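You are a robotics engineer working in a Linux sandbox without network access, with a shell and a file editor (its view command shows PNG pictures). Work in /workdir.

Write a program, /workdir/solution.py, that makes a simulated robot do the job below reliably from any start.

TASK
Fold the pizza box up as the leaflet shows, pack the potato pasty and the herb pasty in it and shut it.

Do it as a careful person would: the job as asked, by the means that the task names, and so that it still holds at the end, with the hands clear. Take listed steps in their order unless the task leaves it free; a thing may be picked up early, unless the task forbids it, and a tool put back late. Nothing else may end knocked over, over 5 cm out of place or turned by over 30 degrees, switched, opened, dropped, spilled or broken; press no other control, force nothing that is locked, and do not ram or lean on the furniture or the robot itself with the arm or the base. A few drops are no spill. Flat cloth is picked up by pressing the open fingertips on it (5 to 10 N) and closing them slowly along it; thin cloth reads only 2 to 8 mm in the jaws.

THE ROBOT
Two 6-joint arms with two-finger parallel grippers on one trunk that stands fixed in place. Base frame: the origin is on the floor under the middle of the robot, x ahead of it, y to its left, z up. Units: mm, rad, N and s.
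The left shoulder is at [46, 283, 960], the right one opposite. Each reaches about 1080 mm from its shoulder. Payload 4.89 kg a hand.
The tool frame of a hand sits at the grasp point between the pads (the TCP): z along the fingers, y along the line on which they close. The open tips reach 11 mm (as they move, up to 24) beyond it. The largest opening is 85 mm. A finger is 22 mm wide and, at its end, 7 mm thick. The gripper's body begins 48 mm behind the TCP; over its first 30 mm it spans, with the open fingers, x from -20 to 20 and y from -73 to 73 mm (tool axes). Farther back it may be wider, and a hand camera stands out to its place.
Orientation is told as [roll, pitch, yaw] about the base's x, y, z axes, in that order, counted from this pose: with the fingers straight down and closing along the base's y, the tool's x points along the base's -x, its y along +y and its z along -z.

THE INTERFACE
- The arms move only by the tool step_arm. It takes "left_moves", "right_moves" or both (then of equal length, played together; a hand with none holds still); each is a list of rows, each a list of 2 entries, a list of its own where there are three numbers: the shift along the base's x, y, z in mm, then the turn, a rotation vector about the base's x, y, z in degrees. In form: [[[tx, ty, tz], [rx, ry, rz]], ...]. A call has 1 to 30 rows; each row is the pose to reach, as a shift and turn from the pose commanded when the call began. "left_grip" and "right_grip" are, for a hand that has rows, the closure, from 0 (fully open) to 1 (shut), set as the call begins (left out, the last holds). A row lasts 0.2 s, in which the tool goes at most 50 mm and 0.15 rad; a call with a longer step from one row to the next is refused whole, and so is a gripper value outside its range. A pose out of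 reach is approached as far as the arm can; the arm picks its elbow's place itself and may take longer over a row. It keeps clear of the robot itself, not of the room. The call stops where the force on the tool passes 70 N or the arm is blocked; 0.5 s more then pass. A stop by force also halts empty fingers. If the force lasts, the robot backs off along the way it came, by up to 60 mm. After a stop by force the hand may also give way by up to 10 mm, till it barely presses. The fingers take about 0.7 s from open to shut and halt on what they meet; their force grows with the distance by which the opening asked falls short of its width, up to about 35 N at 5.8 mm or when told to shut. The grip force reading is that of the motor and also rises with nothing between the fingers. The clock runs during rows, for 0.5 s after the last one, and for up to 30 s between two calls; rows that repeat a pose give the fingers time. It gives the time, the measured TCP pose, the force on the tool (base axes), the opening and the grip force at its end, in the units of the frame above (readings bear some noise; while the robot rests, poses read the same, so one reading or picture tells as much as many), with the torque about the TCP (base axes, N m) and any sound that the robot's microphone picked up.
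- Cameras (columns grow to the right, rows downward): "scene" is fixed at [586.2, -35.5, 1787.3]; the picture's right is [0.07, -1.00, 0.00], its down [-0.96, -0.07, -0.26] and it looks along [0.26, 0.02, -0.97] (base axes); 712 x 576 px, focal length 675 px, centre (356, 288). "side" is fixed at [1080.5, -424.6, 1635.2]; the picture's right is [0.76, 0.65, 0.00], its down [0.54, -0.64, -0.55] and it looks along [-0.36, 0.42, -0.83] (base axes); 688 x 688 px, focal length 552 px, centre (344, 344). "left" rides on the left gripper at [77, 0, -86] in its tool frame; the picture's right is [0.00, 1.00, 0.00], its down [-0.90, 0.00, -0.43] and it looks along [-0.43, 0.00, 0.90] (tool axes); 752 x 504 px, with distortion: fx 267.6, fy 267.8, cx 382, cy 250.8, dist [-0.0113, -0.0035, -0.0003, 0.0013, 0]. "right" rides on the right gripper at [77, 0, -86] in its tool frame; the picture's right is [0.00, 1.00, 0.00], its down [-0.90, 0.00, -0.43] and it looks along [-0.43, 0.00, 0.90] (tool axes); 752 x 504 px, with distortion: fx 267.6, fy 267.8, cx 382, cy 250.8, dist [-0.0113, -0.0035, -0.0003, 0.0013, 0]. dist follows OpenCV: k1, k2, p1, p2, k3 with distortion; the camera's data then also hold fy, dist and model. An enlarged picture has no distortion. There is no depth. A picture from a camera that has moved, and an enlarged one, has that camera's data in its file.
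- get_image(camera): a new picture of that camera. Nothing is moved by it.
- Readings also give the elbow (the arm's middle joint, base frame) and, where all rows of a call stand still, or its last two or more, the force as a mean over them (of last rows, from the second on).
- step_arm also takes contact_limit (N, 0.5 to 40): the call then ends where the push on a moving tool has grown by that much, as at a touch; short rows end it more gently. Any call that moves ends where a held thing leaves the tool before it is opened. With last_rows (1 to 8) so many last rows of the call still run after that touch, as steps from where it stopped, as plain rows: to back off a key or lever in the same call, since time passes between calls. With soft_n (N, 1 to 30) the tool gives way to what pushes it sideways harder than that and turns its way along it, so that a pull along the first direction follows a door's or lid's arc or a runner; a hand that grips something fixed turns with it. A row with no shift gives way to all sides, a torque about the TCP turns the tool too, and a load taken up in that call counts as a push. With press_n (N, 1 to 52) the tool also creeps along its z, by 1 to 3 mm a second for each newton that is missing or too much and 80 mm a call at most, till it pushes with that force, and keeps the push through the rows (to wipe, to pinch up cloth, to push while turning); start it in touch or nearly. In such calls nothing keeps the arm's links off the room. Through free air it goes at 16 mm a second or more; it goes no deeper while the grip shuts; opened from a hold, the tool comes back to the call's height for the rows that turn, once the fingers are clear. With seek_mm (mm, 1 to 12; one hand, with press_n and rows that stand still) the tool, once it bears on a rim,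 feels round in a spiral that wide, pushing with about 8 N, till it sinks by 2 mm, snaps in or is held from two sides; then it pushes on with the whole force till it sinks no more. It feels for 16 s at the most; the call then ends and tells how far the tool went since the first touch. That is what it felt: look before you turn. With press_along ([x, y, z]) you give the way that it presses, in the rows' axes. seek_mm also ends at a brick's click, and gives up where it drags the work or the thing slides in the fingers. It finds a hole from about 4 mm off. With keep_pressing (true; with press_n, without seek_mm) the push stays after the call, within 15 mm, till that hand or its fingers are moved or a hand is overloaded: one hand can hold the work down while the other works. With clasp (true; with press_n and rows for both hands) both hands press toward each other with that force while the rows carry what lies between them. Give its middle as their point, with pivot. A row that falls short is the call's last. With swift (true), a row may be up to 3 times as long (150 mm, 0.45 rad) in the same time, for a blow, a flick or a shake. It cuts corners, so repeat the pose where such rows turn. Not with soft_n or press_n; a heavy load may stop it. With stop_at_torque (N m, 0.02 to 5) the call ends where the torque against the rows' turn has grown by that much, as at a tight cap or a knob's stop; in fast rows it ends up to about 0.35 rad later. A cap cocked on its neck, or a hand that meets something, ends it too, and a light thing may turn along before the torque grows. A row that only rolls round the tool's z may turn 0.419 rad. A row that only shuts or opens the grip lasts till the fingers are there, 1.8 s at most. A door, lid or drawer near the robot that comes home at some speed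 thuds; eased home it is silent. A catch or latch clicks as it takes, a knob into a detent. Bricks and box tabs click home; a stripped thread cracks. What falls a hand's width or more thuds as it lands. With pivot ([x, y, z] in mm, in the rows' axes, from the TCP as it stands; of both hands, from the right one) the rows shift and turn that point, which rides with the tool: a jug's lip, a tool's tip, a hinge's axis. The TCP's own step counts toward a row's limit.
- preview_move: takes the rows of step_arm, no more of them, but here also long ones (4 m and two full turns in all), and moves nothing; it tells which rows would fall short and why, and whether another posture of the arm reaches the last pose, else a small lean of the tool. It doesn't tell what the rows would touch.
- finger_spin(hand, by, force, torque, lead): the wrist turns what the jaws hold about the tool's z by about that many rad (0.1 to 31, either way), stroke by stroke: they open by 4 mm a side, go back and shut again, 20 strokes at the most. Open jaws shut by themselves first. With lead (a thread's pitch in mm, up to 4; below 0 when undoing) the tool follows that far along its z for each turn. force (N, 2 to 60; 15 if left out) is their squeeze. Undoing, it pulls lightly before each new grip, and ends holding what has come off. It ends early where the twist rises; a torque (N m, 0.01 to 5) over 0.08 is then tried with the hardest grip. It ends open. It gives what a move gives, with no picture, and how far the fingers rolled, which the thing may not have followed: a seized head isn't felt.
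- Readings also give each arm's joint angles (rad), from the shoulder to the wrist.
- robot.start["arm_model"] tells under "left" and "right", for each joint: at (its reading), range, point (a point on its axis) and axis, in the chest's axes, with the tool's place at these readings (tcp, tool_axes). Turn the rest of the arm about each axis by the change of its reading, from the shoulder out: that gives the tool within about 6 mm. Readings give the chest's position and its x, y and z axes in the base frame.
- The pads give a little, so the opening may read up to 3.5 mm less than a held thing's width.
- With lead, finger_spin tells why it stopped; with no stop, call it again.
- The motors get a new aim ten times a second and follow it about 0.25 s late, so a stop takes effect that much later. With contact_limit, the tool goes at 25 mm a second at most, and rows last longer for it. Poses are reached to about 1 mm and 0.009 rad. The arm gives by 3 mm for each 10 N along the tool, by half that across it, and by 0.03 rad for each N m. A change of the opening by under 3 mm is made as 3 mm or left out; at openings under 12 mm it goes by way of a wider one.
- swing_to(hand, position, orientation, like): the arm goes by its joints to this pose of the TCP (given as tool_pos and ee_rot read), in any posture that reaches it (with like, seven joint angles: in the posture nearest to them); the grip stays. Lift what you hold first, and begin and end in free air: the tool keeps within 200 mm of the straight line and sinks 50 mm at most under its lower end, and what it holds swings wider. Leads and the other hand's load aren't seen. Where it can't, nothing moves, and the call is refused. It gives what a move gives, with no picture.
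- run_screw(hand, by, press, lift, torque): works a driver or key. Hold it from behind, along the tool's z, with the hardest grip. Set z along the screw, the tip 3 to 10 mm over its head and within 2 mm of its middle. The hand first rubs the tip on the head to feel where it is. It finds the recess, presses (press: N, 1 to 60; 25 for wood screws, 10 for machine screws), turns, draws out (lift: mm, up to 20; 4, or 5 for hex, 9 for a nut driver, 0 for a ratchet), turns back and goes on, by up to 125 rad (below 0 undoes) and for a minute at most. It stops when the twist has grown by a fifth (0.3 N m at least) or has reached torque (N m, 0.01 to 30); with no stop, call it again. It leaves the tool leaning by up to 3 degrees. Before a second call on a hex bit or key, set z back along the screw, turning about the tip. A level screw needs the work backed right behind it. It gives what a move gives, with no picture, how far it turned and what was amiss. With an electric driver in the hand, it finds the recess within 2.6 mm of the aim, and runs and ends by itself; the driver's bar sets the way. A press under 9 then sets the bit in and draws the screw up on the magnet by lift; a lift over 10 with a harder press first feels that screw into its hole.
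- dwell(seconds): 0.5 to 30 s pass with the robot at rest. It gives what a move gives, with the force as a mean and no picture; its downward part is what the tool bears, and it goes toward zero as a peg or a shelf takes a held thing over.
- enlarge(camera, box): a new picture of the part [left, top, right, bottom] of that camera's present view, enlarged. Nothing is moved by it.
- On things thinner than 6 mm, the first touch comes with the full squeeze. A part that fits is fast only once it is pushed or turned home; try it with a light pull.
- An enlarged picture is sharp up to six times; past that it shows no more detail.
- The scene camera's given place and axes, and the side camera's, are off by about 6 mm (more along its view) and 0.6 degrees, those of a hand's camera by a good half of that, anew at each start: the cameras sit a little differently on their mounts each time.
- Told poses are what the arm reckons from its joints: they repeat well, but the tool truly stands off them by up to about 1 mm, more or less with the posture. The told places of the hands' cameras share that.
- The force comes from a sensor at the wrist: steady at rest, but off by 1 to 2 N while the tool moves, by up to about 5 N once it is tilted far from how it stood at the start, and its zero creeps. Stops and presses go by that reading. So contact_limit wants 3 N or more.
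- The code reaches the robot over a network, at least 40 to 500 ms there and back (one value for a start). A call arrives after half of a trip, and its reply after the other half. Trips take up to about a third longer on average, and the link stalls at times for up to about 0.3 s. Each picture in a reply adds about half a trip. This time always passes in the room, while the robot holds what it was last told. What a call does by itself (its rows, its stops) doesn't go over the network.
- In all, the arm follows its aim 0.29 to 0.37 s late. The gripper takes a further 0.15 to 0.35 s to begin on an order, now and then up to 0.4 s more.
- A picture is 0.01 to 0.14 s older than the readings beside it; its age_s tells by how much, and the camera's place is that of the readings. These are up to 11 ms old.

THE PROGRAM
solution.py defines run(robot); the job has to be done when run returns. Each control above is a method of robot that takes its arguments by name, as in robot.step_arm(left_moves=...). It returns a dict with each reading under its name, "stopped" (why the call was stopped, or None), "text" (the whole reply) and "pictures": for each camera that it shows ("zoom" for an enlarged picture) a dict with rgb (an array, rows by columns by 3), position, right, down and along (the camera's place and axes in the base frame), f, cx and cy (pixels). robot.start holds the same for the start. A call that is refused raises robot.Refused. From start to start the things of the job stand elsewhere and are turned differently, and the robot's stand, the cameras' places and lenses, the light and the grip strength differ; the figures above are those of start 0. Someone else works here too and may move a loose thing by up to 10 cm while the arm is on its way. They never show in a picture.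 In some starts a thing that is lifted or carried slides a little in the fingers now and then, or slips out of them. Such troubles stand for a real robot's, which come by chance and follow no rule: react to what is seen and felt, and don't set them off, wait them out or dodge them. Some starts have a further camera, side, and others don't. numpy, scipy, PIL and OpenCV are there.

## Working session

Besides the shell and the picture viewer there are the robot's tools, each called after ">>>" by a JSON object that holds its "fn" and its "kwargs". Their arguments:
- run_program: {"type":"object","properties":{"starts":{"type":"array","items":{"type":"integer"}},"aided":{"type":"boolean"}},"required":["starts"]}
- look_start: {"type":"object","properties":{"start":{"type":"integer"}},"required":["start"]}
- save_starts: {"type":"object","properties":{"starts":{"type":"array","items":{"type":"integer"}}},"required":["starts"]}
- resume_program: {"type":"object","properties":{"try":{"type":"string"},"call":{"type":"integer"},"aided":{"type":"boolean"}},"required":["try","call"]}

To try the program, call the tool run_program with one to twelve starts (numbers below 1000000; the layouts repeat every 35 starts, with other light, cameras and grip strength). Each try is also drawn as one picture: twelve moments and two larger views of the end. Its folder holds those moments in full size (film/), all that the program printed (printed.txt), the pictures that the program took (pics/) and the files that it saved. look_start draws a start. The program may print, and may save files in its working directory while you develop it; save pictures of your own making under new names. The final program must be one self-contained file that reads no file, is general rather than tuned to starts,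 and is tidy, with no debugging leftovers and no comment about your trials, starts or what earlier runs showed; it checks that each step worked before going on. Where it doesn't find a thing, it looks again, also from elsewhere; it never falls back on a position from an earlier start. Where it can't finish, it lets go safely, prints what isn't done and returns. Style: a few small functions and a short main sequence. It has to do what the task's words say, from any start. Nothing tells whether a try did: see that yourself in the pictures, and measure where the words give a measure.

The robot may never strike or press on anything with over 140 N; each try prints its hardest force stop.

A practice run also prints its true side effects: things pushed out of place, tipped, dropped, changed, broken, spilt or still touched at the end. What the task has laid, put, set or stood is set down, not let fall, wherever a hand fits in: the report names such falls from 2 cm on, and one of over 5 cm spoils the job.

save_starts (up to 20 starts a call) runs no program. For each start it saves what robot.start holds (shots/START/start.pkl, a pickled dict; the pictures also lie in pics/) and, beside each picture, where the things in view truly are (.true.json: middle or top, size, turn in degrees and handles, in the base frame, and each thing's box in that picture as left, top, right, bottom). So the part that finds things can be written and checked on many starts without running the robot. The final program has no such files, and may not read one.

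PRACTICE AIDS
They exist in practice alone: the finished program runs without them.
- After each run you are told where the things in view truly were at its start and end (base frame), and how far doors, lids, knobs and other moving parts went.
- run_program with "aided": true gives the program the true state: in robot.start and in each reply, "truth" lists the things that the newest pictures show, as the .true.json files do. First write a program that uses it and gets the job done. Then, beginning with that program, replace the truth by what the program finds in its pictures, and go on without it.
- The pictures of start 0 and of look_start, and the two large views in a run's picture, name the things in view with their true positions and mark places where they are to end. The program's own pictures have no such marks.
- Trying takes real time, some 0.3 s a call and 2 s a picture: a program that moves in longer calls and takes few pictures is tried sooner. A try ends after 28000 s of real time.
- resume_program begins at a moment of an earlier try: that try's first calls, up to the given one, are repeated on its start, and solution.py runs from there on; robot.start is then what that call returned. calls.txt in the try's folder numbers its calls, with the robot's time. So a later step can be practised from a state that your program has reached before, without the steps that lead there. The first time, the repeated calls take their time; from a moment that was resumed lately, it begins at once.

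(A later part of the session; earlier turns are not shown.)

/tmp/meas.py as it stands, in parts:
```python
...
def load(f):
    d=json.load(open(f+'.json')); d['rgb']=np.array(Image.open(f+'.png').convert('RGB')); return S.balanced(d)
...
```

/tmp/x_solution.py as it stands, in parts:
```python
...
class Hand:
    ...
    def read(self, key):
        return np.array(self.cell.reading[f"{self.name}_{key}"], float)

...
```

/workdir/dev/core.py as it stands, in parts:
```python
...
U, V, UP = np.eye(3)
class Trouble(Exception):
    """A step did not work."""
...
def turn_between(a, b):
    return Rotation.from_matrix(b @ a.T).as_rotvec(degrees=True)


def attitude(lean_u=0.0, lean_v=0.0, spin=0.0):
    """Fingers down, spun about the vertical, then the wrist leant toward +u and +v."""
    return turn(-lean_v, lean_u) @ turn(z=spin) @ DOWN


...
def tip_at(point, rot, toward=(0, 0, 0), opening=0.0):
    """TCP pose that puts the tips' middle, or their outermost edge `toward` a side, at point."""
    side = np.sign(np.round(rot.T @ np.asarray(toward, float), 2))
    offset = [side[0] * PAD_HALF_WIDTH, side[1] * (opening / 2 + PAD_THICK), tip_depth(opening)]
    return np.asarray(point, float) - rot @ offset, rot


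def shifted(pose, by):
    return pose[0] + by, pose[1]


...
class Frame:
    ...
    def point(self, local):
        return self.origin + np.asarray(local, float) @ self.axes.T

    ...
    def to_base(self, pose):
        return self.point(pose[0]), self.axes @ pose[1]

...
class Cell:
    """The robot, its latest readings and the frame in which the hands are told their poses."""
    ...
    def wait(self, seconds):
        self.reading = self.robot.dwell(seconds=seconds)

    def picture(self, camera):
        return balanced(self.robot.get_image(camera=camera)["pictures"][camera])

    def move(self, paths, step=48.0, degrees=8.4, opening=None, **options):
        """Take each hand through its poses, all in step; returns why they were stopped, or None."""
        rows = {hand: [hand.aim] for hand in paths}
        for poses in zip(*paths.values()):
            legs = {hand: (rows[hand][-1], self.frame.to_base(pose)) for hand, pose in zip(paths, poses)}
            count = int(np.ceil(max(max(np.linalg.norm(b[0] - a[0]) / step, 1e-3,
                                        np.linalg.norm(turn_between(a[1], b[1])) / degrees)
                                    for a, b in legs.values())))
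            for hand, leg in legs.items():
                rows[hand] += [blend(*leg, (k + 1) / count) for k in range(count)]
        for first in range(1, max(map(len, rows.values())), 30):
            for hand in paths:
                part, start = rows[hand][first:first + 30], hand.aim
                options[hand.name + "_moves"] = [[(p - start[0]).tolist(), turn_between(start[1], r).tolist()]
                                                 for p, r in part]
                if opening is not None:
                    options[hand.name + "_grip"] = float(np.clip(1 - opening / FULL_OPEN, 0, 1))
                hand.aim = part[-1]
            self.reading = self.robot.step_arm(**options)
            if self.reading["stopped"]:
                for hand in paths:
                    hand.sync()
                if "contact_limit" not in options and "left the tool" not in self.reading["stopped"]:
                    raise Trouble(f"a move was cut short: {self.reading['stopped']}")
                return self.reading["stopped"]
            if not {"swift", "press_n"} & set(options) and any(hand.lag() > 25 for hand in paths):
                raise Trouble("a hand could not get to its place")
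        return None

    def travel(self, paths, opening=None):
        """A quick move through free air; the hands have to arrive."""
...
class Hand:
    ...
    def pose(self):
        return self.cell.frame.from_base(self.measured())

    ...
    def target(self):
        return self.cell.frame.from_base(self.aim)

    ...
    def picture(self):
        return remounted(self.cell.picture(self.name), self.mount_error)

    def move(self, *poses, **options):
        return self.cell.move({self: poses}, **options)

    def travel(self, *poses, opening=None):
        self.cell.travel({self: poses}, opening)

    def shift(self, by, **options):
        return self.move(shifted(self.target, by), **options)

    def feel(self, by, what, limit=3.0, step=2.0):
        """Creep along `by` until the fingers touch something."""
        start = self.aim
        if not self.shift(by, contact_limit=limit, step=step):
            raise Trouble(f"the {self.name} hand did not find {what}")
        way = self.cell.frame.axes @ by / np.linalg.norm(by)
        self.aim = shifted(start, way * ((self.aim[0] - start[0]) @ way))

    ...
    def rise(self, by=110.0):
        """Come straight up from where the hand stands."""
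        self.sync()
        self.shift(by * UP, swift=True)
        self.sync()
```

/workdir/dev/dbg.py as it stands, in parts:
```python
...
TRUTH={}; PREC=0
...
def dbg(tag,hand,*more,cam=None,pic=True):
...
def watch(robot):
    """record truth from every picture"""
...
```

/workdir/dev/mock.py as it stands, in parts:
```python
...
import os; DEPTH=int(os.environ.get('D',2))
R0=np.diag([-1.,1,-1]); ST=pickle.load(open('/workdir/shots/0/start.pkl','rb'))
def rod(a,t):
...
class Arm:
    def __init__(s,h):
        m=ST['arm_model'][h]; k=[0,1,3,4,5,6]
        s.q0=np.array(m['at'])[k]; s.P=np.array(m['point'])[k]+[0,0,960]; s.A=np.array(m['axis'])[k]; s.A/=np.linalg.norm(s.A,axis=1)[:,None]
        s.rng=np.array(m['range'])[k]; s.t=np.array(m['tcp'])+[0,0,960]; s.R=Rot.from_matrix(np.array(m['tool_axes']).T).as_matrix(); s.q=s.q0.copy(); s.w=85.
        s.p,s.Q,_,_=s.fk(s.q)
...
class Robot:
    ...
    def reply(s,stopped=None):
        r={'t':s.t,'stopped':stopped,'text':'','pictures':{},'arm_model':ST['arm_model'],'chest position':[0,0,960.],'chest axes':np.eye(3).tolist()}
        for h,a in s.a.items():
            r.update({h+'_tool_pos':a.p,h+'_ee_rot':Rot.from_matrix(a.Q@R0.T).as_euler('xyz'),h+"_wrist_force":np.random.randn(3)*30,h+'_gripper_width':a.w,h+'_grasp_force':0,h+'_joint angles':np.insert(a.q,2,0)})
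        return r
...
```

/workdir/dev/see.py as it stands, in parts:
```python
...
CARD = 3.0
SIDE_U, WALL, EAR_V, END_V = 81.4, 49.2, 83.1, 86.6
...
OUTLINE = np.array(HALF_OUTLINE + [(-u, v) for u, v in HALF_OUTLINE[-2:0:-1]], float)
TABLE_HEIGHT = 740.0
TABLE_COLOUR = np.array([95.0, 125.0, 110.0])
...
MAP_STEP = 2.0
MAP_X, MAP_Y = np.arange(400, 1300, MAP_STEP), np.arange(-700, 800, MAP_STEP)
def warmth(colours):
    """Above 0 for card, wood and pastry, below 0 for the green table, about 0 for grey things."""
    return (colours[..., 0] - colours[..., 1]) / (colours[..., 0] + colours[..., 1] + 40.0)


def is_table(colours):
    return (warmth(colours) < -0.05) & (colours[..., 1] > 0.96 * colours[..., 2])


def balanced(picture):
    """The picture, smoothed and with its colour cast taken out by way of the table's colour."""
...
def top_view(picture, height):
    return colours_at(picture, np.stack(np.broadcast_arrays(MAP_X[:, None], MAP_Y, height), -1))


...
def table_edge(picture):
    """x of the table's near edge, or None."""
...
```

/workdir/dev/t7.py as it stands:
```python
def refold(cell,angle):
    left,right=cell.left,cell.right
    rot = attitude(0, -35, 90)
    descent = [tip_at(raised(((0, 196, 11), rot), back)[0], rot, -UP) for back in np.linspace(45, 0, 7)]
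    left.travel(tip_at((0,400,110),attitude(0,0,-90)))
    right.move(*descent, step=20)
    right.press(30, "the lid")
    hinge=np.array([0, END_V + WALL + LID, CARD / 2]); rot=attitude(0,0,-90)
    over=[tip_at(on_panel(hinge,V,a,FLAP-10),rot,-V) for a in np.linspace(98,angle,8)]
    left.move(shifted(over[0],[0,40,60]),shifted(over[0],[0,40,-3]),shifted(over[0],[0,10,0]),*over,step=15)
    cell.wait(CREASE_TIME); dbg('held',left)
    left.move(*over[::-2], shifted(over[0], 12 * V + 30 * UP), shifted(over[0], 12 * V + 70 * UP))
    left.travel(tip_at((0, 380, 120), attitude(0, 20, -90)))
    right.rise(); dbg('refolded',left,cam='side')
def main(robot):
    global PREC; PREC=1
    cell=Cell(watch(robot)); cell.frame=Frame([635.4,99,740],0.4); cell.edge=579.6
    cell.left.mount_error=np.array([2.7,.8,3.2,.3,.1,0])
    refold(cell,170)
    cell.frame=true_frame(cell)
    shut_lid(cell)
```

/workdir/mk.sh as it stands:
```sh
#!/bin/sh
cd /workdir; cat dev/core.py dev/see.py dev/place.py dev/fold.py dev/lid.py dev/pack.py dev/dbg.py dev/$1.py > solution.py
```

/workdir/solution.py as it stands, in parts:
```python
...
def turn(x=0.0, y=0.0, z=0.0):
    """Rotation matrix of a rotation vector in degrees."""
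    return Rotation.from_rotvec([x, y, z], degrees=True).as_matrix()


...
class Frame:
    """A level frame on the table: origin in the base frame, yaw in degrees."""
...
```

```bash
cd /workdir; cat >> dev/see.py <<'E'
def find_pasties(picture, height):
    """The pasties in a picture, best match first: ovals of a deeper yellow than wood and card."""
    view = top_view(picture, height) + 5
    yellow = np.clip(np.log(view[..., 1] / view[..., 2]), 0.5, 0.7) * (warmth(view) > 0.05) + 0.5 * (warmth(view) <= 0.05)
    grid = np.stack(np.meshgrid(*[np.arange(-35, 36) * MAP_STEP] * 2, indexing="ij"), -1)
    yaws, scores = np.arange(-90, 90, 5), []
    for yaw in yaws:
        local = grid @ turn(z=yaw)[:2, :2]
        inside, outer = (np.linalg.norm(local / (PASTY[:2] / 2 + more), axis=-1) < 1 for more in (0, 10))
        rim = outer & ~inside
        scores.append(cv2.filter2D(yellow.astype(np.float32), -1, inside / inside.sum() - rim / rim.sum()))
    best, found = np.max(scores, 0), []
    peaks = np.argwhere((best == ndimage.maximum_filter(best, 21)) & (best > THR))
    for row, column in sorted(peaks, key=lambda peak: -best[tuple(peak)]):
        yaw = yaws[np.argmax([score[row, column] for score in scores])]
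        found.append(Frame((MAP_X[row], MAP_Y[column], height), yaw)); found[-1].score = best[row, column]
    return found


E
sed -i 's/^TABLE_HEIGHT = 740.0$/PASTY, BOARD, THR = np.array([109.0, 52.0, 22.0]), 12.0, 0.03\nTABLE_HEIGHT = 740.0/' dev/see.py; ./mk.sh t7; cat > /tmp/f.py <<'E'
import pickle,numpy as np,importlib.util,cv2,json,time
sp=importlib.util.spec_from_file_location('solution','/workdir/solution.py'); S=importlib.util.module_from_spec(sp); sp.loader.exec_module(S)
for i in range(20):
    st=pickle.load(open(f'/workdir/shots/{i}/start.pkl','rb'))
    T={x['name']:x for c in st['pictures'] for x in json.load(open(f'/workdir/shots/{i}/pics/000_{c}.true.json'))['things']}
    s=''
    for k in('scene','right'):
        t=time.time(); F=S.find_pasties(S.balanced(st['pictures'][k]),763); t=time.time()-t
        for f in F[:4]:
            n=min(('potato pasty','herb pasty'),key=lambda n:np.linalg.norm(f.origin-T[n]['centre'])); d=np.linalg.norm(f.origin-T[n]['centre'])
            s+=f" {n[0]}{d:.0f}/{(f.yaw-T[n]['yaw']+90)%180-90:.0f}/{f.score:.3f}" if d<30 else f" X{f.origin[:2].astype(int)}{f.score:.3f}"
        s+=' |'
    print(i,s)
print(t)
E
python3 /tmp/f.py
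```

```text
0  p13/0/0.140 h11/-1/0.099 X[1024 -544]0.069 | p14/-15/0.098 h18/-21/0.084 X[ 630 -700]0.071 X[ 690 -700]0.071 |
1  p6/-2/0.135 h5/2/0.113 X[ 708 -644]0.095 X[ 804 -642]0.087 | p3/-2/0.143 h1/2/0.107 X[ 638 -612]0.086 X[ 750 -612]0.074 |
2  p9/4/0.132 h6/-2/0.114 X[1052 -440]0.081 | p5/14/0.103 X[ 672 -582]0.093 h2/-2/0.088 X[ 704 -586]0.084 |
3  p11/0/0.130 h12/4/0.099 | X[ 736 -578]0.100 X[ 694 -578]0.098 p22/30/0.093 p15/-20/0.089 |
4  p14/1/0.142 h12/0/0.105 X[ 624 -608]0.079 X[1058 -490]0.063 | p14/26/0.098 X[ 632 -638]0.096 X[ 674 -638]0.091 X[ 872 -640]0.074 |
5  p13/-2/0.125 h10/2/0.108 X[1056 -494]0.087 X[1098 -554]0.077 | p25/-57/0.112 X[ 808 -252]0.065 h13/7/0.064 X[ 812 -190]0.060 |
6  p19/3/0.140 h18/2/0.111 X[1208 -608]0.063 X[1082 -466]0.056 | p9/-2/0.104 h10/-3/0.089 X[ 652 -610]0.069 X[ 740 -650]0.040 |
7  p27/1/0.120 h28/5/0.093 X[538 432]0.057 | p24/76/0.121 X[ 638 -700]0.038 X[ 768 -546]0.037 X[ 404 -144]0.037 |
8  p2/-1/0.127 h5/3/0.100 X[ 680 -598]0.073 X[1098 -534]0.060 | p11/24/0.097 h8/8/0.070 X[ 626 -644]0.059 X[ 664 -672]0.056 |
9  p11/-1/0.146 h11/3/0.112 X[ 936 -626]0.051 X[568 304]0.043 | p13/14/0.106 h9/-17/0.076 X[ 560 -694]0.052 X[538  22]0.035 |
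10  p6/3/0.142 h10/2/0.099 X[ 702 -572]0.067 X[ 706 -524]0.050 | p13/-17/0.090 h14/-18/0.085 X[ 672 -584]0.070 X[ 634 -554]0.068 |
11  p4/4/0.141 h8/-2/0.108 X[ 972 -466]0.037 X[ 972 -464]0.037 | h8/3/0.103 X[ 654 -626]0.084 X[ 722 -628]0.083 X[ 696 -628]0.083 |
12  p25/1/0.151 h26/5/0.113 X[1118 -452]0.067 X[ 702 -464]0.033 | p14/21/0.105 X[ 718 -610]0.101 X[ 898 -608]0.089 X[ 836 -610]0.076 |
13  p17/-2/0.145 h21/-3/0.114 X[1180 -628]0.046 X[1064 -478]0.044 | p5/3/0.120 h4/2/0.090 X[ 642 -632]0.058 X[ 690 -638]0.058 |
14  p8/0/0.126 h9/-1/0.083 X[1040 -588]0.067 X[1092 -652]0.054 | p4/15/0.094 h27/-26/0.073 X[ 598 -698]0.063 |
15  p18/-3/0.147 h22/1/0.097 X[1002 -372]0.068 | p13/-18/0.110 X[ 682 -536]0.095 X[ 724 -536]0.093 X[ 866 -536]0.075 |
16  p10/-1/0.167 h10/-2/0.113 | p2/-1/0.131 h9/-7/0.094 X[ 652 -534]0.060 X[ 624 -510]0.060 |
17  p14/3/0.163 h14/2/0.111 | p15/-12/0.104 X[ 638 -582]0.102 X[ 768 -582]0.084 X[ 894 -584]0.079 |
18  p12/0/0.168 h14/-1/0.121 X[ 756 -504]0.069 X[ 780 -424]0.046 | p4/0/0.110 h16/-11/0.088 X[ 734 -528]0.080 X[ 780 -532]0.077 |
19  p6/-2/0.141 h5/2/0.114 | h15/2/0.094 X[ 894 -406]0.050 X[ 846 -418]0.047 X[458 -20]0.041 |
0.6913049221038818
```

```bash
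cd /workdir; python3 - <<'E'
p='dev/see.py'; s=open(p).read()
a=s.index('def find_pasties')
s=s[:a]+'''def find_pasties(picture, height):
    """The pasties in a picture, best match first: ovals of a deeper yellow than all around them."""
    view = top_view(picture, height) + 5
    yellow = np.clip(np.log(view[..., 1] / view[..., 2]) * (warmth(view) > 0.05), 0.45, 0.68).astype(np.float32)
    grid = np.stack(np.meshgrid(*[np.arange(-35, 36) * MAP_STEP] * 2, indexing="ij"), -1)
    yaws, scores = np.arange(-90, 90, 5), []
    for yaw in yaws:
        local = grid @ turn(z=yaw)[:2, :2] / (PASTY[:2] / 2)
        radius, ends = np.linalg.norm(local, axis=-1), np.abs(local[..., 0]) > 0.75
        rim = (radius > 1) & (np.linalg.norm(local / (1 + 20 / PASTY[:2]), axis=-1) < 1)
        parts = [part / part.sum() for part in (radius < 1, (radius < 1) & ends, rim, rim & ends)]
        scores.append(np.minimum(cv2.filter2D(yellow, -1, parts[0] - parts[2]), cv2.filter2D(yellow, -1, parts[1] - parts[3])))
    best, found = np.max(scores, 0), []
    peaks = np.argwhere((best == ndimage.maximum_filter(best, 21)) & (best > THR))
    for row, column in sorted(peaks, key=lambda peak: -best[tuple(peak)]):
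        yaw = yaws[np.argmax([score[row, column] for score in scores])]
        found.append(Frame((MAP_X[row], MAP_Y[column], height), yaw)); found[-1].score = best[row, column]
    return found


'''
open(p,'w').write(s)
E
./mk.sh t7; python3 /tmp/f.py
```

```text
0  p13/0/0.132 h11/-1/0.096 X[1026 -544]0.095 p24/40/0.062 | p14/-10/0.087 X[ 694 -698]0.080 X[ 614 -690]0.080 X[ 668 -698]0.077 |
1  p6/-2/0.130 h5/2/0.116 X[ 706 -644]0.115 X[ 806 -642]0.107 | p3/-2/0.130 h1/2/0.098 X[ 638 -610]0.083 X[ 596 -582]0.081 |
2  p7/-1/0.126 h6/-2/0.117 X[1052 -438]0.100 X[618 578]0.030 | X[ 626 -550]0.105 X[ 674 -584]0.105 X[ 860 -586]0.100 p5/14/0.095 |
3  p11/0/0.117 h12/4/0.097 | X[ 696 -580]0.101 X[ 658 -546]0.096 X[ 934 -578]0.092 p19/30/0.087 |
4  p14/1/0.129 h11/5/0.104 X[ 630 -624]0.095 X[ 618 -508]0.087 | X[ 588 -606]0.100 X[ 632 -640]0.097 p14/26/0.094 X[ 872 -640]0.092 |
5  p13/-2/0.113 h12/7/0.106 X[1060 -496]0.091 X[1094 -552]0.090 | X[ 924 -268]0.097 X[ 604 -612]0.080 X[1036 -636]0.072 X[ 804 -190]0.069 |
6  p17/3/0.129 h16/2/0.111 X[1204 -606]0.085 X[1088 -464]0.080 | X[ 652 -608]0.097 p5/28/0.093 h12/-8/0.091 X[ 934 -300]0.070 |
7  p27/6/0.106 h28/5/0.088 X[540 432]0.082 h15/-45/0.063 | X[ 998 -182]0.090 X[ 494 -522]0.059 X[ 406 -144]0.059 X[ 798 -540]0.058 |
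8  p3/-1/0.116 h5/3/0.100 X[ 682 -594]0.096 X[ 680 -542]0.085 | p12/24/0.097 X[ 630 -646]0.083 X[ 606 -582]0.072 X[ 666 -670]0.070 |
9  p11/4/0.126 h9/3/0.108 X[ 938 -626]0.081 X[568 304]0.071 | p6/-11/0.100 h6/-7/0.075 X[ 558 -700]0.073 X[538  22]0.055 |
10  p6/3/0.136 h9/-3/0.096 X[ 712 -450]0.070 X[ 702 -566]0.070 | X[ 632 -552]0.095 X[ 674 -584]0.088 h14/-18/0.086 p11/-17/0.084 |
11  p4/4/0.128 h7/-7/0.102 X[ 818 -180]0.059 X[ 834 -266]0.055 | X[ 656 -626]0.103 h8/3/0.097 X[ 928 -630]0.097 X[ 758 -628]0.095 |
12  p25/1/0.153 h26/5/0.139 X[1120 -452]0.095 X[ 910 -180]0.061 | p9/21/0.096 X[ 674 -584]0.093 X[ 720 -608]0.091 X[ 900 -612]0.086 |
13  p17/-2/0.136 h21/-3/0.117 X[1178 -624]0.073 X[1062 -480]0.068 | p5/3/0.103 h4/2/0.088 X[ 606 -598]0.082 X[ 644 -632]0.078 |
14  p10/0/0.115 h7/9/0.078 X[1110 -678]0.072 X[1038 -584]0.070 | p4/15/0.084 X[ 598 -674]0.072 X[ 598 -696]0.072 h10/-26/0.067 |
15  p18/-3/0.136 X[1002 -370]0.105 h22/1/0.094 X[ 952 -360]0.036 | X[ 638 -504]0.105 X[ 684 -538]0.103 p8/7/0.101 X[ 866 -536]0.091 |
16  p10/-1/0.194 h12/-2/0.135 X[ 682 -478]0.049 X[ 704 -432]0.032 | p1/-1/0.104 h7/-7/0.087 X[ 618 -500]0.084 X[ 654 -534]0.080 |
17  p14/3/0.166 h14/2/0.116 X[ 690 -176]0.071 | X[ 592 -550]0.103 X[ 638 -584]0.094 p13/-7/0.092 X[ 896 -588]0.088 |
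18  p12/0/0.186 h14/-1/0.142 X[ 756 -502]0.096 X[ 792 -382]0.069 | X[ 736 -528]0.098 p3/5/0.096 X[ 692 -496]0.096 X[ 780 -532]0.094 |
19  p6/-2/0.130 h5/2/0.111 | h10/12/0.090 X[ 892 -406]0.075 X[ 846 -420]0.069 X[456 -20]0.062 |
1.3542091846466064
```

```bash
cd /workdir; python3 - <<'E'
import pickle
st=pickle.load(open('shots/0/start.pkl','rb')); print(st['arm_model']['right']['range'],st['arm_model']['right']['at'])
p='dev/see.py'; s=open(p).read()
a=s.index('def find_pasties')
s=s[:a]+'''def find_pasties(picture, height):
    """The pasties on the table, best match first: ovals of a deeper yellow than all around them."""
    view = top_view(picture, height) + 5
    yellow = np.clip(np.log(view[..., 1] / view[..., 2]) * (warmth(view) > 0.05), 0.48, 0.7).astype(np.float32)
    table = np.argwhere(ndimage.binary_opening(is_table(view), iterations=4))[:, ::-1].astype(np.int32)
    if not len(table):
        return []
    on_table = cv2.fillConvexPoly(np.zeros_like(yellow), cv2.convexHull(table), 1)
    grid = np.stack(np.meshgrid(*[np.arange(-35, 36) * MAP_STEP] * 2, indexing="ij"), -1)
    yaws, scores = np.arange(-90, 90, 5), []
    for yaw in yaws:
        local = grid @ turn(z=yaw)[:2, :2]
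        inside, outer = (np.linalg.norm(local / (PASTY[:2] / 2 + more), axis=-1) < 1 for more in (0, 10))
        rim = outer & ~inside
        scores.append(on_table * cv2.filter2D(yellow, -1, inside / inside.sum() - rim / rim.sum()))
    best, found = np.max(scores, 0), []
    for row, column in sorted(np.argwhere((best == ndimage.maximum_filter(best, 21)) & (best > THR)),
                              key=lambda peak: -best[tuple(peak)]):
        place = np.array([MAP_X[row], MAP_Y[column], height])
        if all(np.any(np.abs(other.local(place)) > PASTY * 0.7) for other in found):
            found.append(Frame(place, yaws[np.argmax([score[row, column] for score in scores])])); found[-1].score = best[row, column]
    return found


'''
open(p,'w').write(s)
E
./mk.sh t7; python3 /tmp/f.py | cut -d'|' -f1
```

```text
[[-2.96706, 2.96706], [-1.65806, 1.95477], [0.0, 0.0], [0.03491, 2.86234], [-1.15192, 4.76475], [-2.96706, 2.96706], [-3.05433, 3.05433]] [-0.13299, 0.01728, 0.0, 1.82369, 1.84167, 1.5708, -0.13317]
0  p13/0/0.145 h11/-1/0.102 X[ 998 -502]0.032 
1  p6/-2/0.141 h5/2/0.119 X[ 708 -644]0.106 X[1016 -452]0.031 
2  p9/4/0.138 h6/-2/0.121 X[1020 -396]0.030 
3  p11/0/0.131 h12/4/0.102 
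4  p14/1/0.145 h12/0/0.108 
5  p13/-2/0.126 h10/2/0.111 X[1032 -452]0.037 
6  p19/3/0.143 h18/2/0.116 X[1054 -420]0.030 
7  p27/1/0.121 h28/5/0.094 X[562 460]0.031 
8  p3/-1/0.129 h5/3/0.104 
9  p11/-1/0.149 h11/3/0.115 X[ 926 -616]0.056 
10  p6/3/0.147 h10/2/0.101 
11  p4/4/0.144 h8/-2/0.110 X[ 970 -438]0.038 
12  p25/1/0.161 h26/5/0.128 X[ 702 -462]0.042 X[1096 -426]0.042 
13  p17/-2/0.150 h21/-3/0.120 
14  p10/0/0.128 h9/-1/0.084 X[ 570 -456]0.037 
15  p18/-3/0.150 h22/1/0.099 X[1000 -370]0.083 
16  p10/-1/0.183 h10/-2/0.126 
17  p14/3/0.174 h14/2/0.118 
18  p12/0/0.183 h14/-1/0.134 
19  p6/-2/0.145 h5/2/0.119 
0.7298915386199951
```

```bash
cd /workdir; cat dev_old2/t7.py; grep -h -i -m6 "short\|reach" runs/02[678]_start0/printed.txt | cut -c1-600 | head -8
```

```text
def preview(hand,*poses):
    s=hand.aim; P=[hand.cell.frame.to_base(p) for p in poses]
    r=hand.cell.robot.preview_move(**{hand.name+'_moves':[[(p-s[0]).tolist(),turn_between(s[1],q).tolist()] for p,q in P]})
    return r['text']
def main(robot):
    cell=Cell(watch(robot)); cell.frame=Frame([622,169.7,740],0); cell.edge=570
    L=cell.left; L.rise(80); L.travel(tip_at((-100,200,170),attitude()))
    for lu,lv,sp in((-42,0,0),(-42,0,90),(-42,0,-90),(-30,0,0),(-45,-20,0),(-45,-35,0),(-40,25,0),(-15,50,-90),(0,50,-90)):
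        rot=attitude(lu,lv,sp); pts=[(-144,187,78),(-144,187,-12),(-110,187,-12),(-108,90,100),(-108,180,75),(-143,180,75)]
        if lv==50: pts=[(-95,320,78),(-95,320,-12),(-95,275,-12),(-95,90,190)]
        t=preview(L,*[tip_at(p,rot) for p in pts]); print((lu,lv,sp),t[:330].replace('\n',' / '))
    L.travel(tip_at((-144,187,78),attitude(-42))); L.move(tip_at((-144,187,-12),attitude(-42))); print({k:v for k,v in cell.reading.items() if not k.startswith(('left_','right','chest','text','truth'))})
(-42, 0, 0) left hand would fall short: row 1, 2, 6 (row 1: the arm would meet the robot's body; short by 12.0 mm and 0.07 rad; no clear posture reaches the last pose from here; it does with the tool turned by [-0.14, 0.192, -0.122] rad about the base axes)
(-42, 0, 90) left hand would fall short: row 1, 2, 6 (row 1: the arm would meet the robot's body; short by 17.0 mm and 0.244 rad; no clear posture reaches the last pose from here; it does with the tool turned by [0.0, -0.262, 0.0] rad about the base axes)
(-42, 0, -90) left hand would fall short: row 1, 2, 6 (row 1: the arm would meet the robot's body; short by 8.0 mm and 0.122 rad; no clear posture reaches the last pose from here; it does with the tool turned by [0.0, 0.262, 0.0] rad about the base axes)
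(-30, 0, 0) every row is in reach
(-45, -20, 0) every row is in reach
(-45, -35, 0) every row is in reach
```

```bash
cd /workdir; python3 - <<'E'
p='dev/see.py'; s=open(p).read()
s=s.replace('''    table = np.argwhere(ndimage.binary_opening(is_table(view), iterations=4))[:, ::-1].astype(np.int32)
    if not len(table):
        return []
''','''    patches, count = ndimage.label(ndimage.binary_opening(is_table(view), iterations=4))
    if not count:
        return []
    sizes = np.bincount(patches.ravel())[1:]
    table = np.argwhere(np.r_[False, sizes > 0.2 * sizes.max()][patches])[:, ::-1].astype(np.int32)
''').replace("12.0, 0.03","12.0, 0.05")
open(p,'w').write(s)
p='dev/core.py'; s=open(p).read()
s=s.replace('''    def move(self, *poses, **options):
        return self.cell''','''    def reaches(self, pose):
        position, rot = self.cell.frame.to_base(pose)
        row = [(position - self.aim[0]).tolist(), turn_between(self.aim[1], rot).tolist()]
        return "short" not in self.cell.robot.preview_move(**{self.name + "_moves": [row]})["text"]

    def away(self, point):
        """Level vector from the shoulder to a point."""
        start = self.cell.robot.start
        shoulder = np.add(start["chest position"], start["arm_model"][self.name]["point"][0])
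        return (point - self.cell.frame.local(shoulder)) * [1, 1, 0]

    def move(self, *poses, **options):
        return self.cell''')
open(p,'w').write(s)
E
cat > dev/pack.py <<'E'
GRIP, WIDE, LET_GO = 48.0, 76.0, 59.0
PLACES, BACK_PLACE = (12.0, -14.0), 49.0


def pasties_in(cell, picture):
    """The pasties in a picture, in the box's frame."""
    found = find_pasties(picture, TABLE_HEIGHT + BOARD + PASTY[2] / 2)
    dbg_pasties(cell, found)
    return [Frame(cell.frame.local(pasty.origin), pasty.yaw - cell.frame.yaw) for pasty in found]


def in_box(pasty, margin=0.0):
    return np.abs(pasty.origin[:2]).max() < SIDE_U + margin


def search_pasty(cell):
    """The nearest pasty outside the box, by the scene camera or else by the right hand's."""
    hand = cell.right
    hand.travel(shifted(hand.target, (220 - hand.target[0][2]) * UP), ((-40, -380, 260), attitude()), opening=85)
    for spot in (None, (120, -400), (200, -250), (100, -120), (150, -550), (50, 100)):
        if spot:
            hand.travel(((*spot, 260), attitude(spin=-90)))
        found = [p for p in pasties_in(cell, hand.picture() if spot else cell.picture("scene")) if not in_box(p, 20)]
        if found:
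            return min(found[:2], key=lambda p: np.linalg.norm(hand.away(p.origin)))
    raise Trouble("a pasty was not found")


def grasp_attitude(hand, pasty):
    """The most upright attitude, closing across the pasty, in which the hand reaches it; or None."""
    away = hand.away(pasty.origin)
    spot = pasty.origin + 12 * away / np.linalg.norm(away) - 20 * UP
    yaws = [yaw for yaw in pasty.yaw + np.array([-180, 0, 180]) if abs(yaw) < 115]
    rots = (turn(z=yaw) @ attitude(-lean) for lean in (0, 12, 24, 35) for yaw in sorted(yaws, key=abs))
    return next((rot for rot in rots if hand.reaches(tip_at(spot, rot, -UP, GRIP))), None)


def outstretched(hand, point, lean):
    away = hand.away(point)
    return turn(z=np.degrees(np.arctan2(away[1], away[0]))) @ attitude(-lean)


def look_closely(hand, pasty, skip):
    """Hover over a pasty until its place is sure; returns it, or None, and the attitude to take it in."""
    for _ in range(4):
        rot = grasp_attitude(hand, pasty)
        view = outstretched(hand, pasty.origin, 35) if rot is None else rot
        hand.travel((pasty.origin - (130 if rot is not None else 190) * view[:, 2], view), opening=85)
        seen = [p for p in pasties_in(hand.cell, hand.picture()) if not skip(p)]
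        before, pasty = pasty, min(seen, key=lambda p: np.linalg.norm(pasty.local(p.origin)), default=None)
        if pasty is None or np.linalg.norm(before.local(pasty.origin)) > 140:
            return None, None
        if np.all(np.abs(before.local(pasty.origin)) < [14, 8, 30]) and abs((pasty.yaw - before.yaw + 90) % 180 - 90) < 8:
            break
    return pasty, grasp_attitude(hand, pasty)


def draw_nearer(hand, pasty):
    """Hook a pasty that is too far off to be taken and draw it along the board."""
    across = pasty.axes[:, 1] * np.sign(pasty.axes[:, 1] @ hand.away(pasty.origin))
    behind = pasty.origin * [1, 1, 0] + 52 * across + (BOARD + 3) * UP
    rots = (outstretched(hand, behind, lean) @ turn(z=90) for lean in (25, 35, 45, 55))
    rot = next((rot for rot in rots if hand.reaches(tip_at(behind + 10 * across, rot, -UP))), None)
    if rot is None:
        raise Trouble("a pasty is out of reach")
    start = tip_at(behind, rot, -UP)
    hand.travel(shifted(start, 100 * UP - 60 * across), shifted(start, 35 * UP), opening=0)
    hand.move(start, step=12)
    hand.move(shifted(start, -90 * across), step=12)
    hand.move(shifted(start, -80 * across), shifted(start, 80 * UP - 80 * across))
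    return Frame(pasty.origin - 65 * across, pasty.yaw)


def take(hand, pasty, rot):
    """Grip a pasty softly, just above whatever it lies on, and lift it a little."""
    def at(height, opening):
        return tip_at(pasty.origin * [1, 1, 0] + height * UP, rot, -UP, opening)

    wide = LET_GO + 4 if in_box(pasty) else WIDE
    hand.move(at(75, wide), at(42, wide), opening=wide)
    hand.feel(-48 * UP, "what the pasty lies on", step=5)
    height = hand.target[0][2] - at(0, wide)[0][2]
    dbg('felt', hand, height, pic=False)
    if height > BOARD + 5:
        hand.move(at(80, wide))
        return False
    hand.move(at(height + 2, GRIP))
    hand.move(*[hand.target] * 3, opening=GRIP)
    dbg('gripped', hand, hand.read('grasp_force'), pic=False)
    lost = hand.move(at(height + 6, GRIP), at(BOARD + 28, GRIP), step=12)
    dbg('lifted', hand, hand.read('grasp_force'), lost)
    return not lost


def put(hand, v):
    """Carry the pasty low to the box and set it down on the floor; False if it slips out on the way."""
    rot = attitude(-np.degrees(np.arccos(-hand.target[1][2, 2])))

    def at(v, height):
        return tip_at((0, v, height), rot, -UP, GRIP)

    path = [at(-175, BOARD + 28), at(-155, 66), at(v, 66), at(v, 14)]
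    if np.abs(hand.target[0][:2]).max() < 150:
        path[:2] = [shifted(hand.target, (path[1][0][2] - hand.target[0][2]) * UP)]
    lost = hand.move(*path, step=30) or "left the tool" in (hand.shift(-14 * UP, contact_limit=3, step=2) or "")
    dbg('set', hand, lost, hand.read('grasp_force'), pic=False)
    hand.move(*[shifted(hand.target, UP)] * 2, opening=LET_GO)
    hand.rise(90)
    return not lost


def push_back(hand):
    """Push the first pasty to the back of the box, to make room for the second."""
    start, end = (tip_at((0, v - PASTY[1] / 2, CARD + 3), attitude(), V) for v in (PLACES[0] - 12, BACK_PLACE))
    hand.travel(shifted(start, 70 * UP), opening=0)
    hand.move(shifted(start, 25 * UP))
    hand.move(start, end, shifted(end, -6 * V), step=10)
    hand.rise()


def pack_pasty(cell, v):
    """Bring one more pasty to its place on the box's floor and see that it lies there."""
    def skip(other):
        return v < 0 and in_box(other) and other.origin[1] > BACK_PLACE - 22

    hand, pasty = cell.right, None
    for _ in range(8):
        pasty, rot = look_closely(hand, pasty or search_pasty(cell), skip)
        if pasty is None:
            continue
        if np.all(np.abs(pasty.origin[:2] - [0, v]) < [16, 10]) and abs((pasty.yaw + 90) % 180 - 90) < 14:
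            return
        if rot is None:
            pasty = draw_nearer(hand, pasty)
        elif take(hand, pasty, rot):
            put(hand, v)
            pasty = Frame([*hand.target[0][:2], pasty.origin[2]])
    raise Trouble("a pasty could not be packed")


def pack(cell):
    pack_pasty(cell, PLACES[0])
    push_back(cell.right)
    pack_pasty(cell, PLACES[1])


E
cat >> dev/dbg.py <<'E'
def dbg_pasties(cell,found):
    s=''
    for f in found:
        c=[TRUTH[n] for n in('potato pasty','herb pasty') if n in TRUTH]
        t=min(c,key=lambda t:np.linalg.norm(f.origin-t['centre'])) if c else None
        s+=f" {f.origin[:2].astype(int)} {f.yaw} s{f.score:.2f}"+(f" ({t['name'][0]} err {(f.local(t['centre'])).round().astype(int)} {(f.yaw-t['yaw']+90)%180-90:.0f})" if t else '')
    print(f"{cell.reading['t']:.0f}s see",s)
E
cat > dev/t8.py <<'E'
def main(robot):
    global GRIP
    cell=Cell(watch(robot)); edge=table_edge(cell.picture('scene'))
    cell.frame=Frame([edge+52,100,740],0); hand=cell.right
    done=[]
    for GRIP in (50,47):
        if not done: pasty=search_pasty(cell)
        else:
            hand.travel(((-40, -380, 260), attitude()))
            pasty=max(pasties_in(cell,cell.picture('scene'))[:2],key=lambda p:np.linalg.norm(p.origin-done[0]))
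        for k in range(3):
            pasty,rot=look_closely(hand,pasty,lambda p:False)
            if rot is not None: break
            print('draw'); pasty=draw_nearer(hand,pasty)
        print('lean',np.degrees(np.arccos(-rot[2,2])).round())
        take(hand,pasty,rot)
        hand.move(shifted(hand.target,[-40,0,0]),hand.target,step=30); cell.wait(2)
        dbg('shaken',hand,hand.read('grasp_force'))
        goal=hand.target[0]*[1,1,0]+[0,0,hand.target[0][2]]
        if not done:
            goal[:2]=[130,-60+0]; hand.move((goal,attitude(-np.degrees(np.arccos(-rot[2,2])))),step=30)
        hand.shift(-45*UP,contact_limit=3,step=4); dbg('down',hand,hand.pose[0])
        hand.move(*[shifted(hand.target, UP)] * 2, opening=LET_GO); hand.rise(90); done.append(hand.target[0])
E
./mk.sh t8;  python3 /tmp/f.py | cut -d'|' -f1 | grep X
```

```text
(no output)
```

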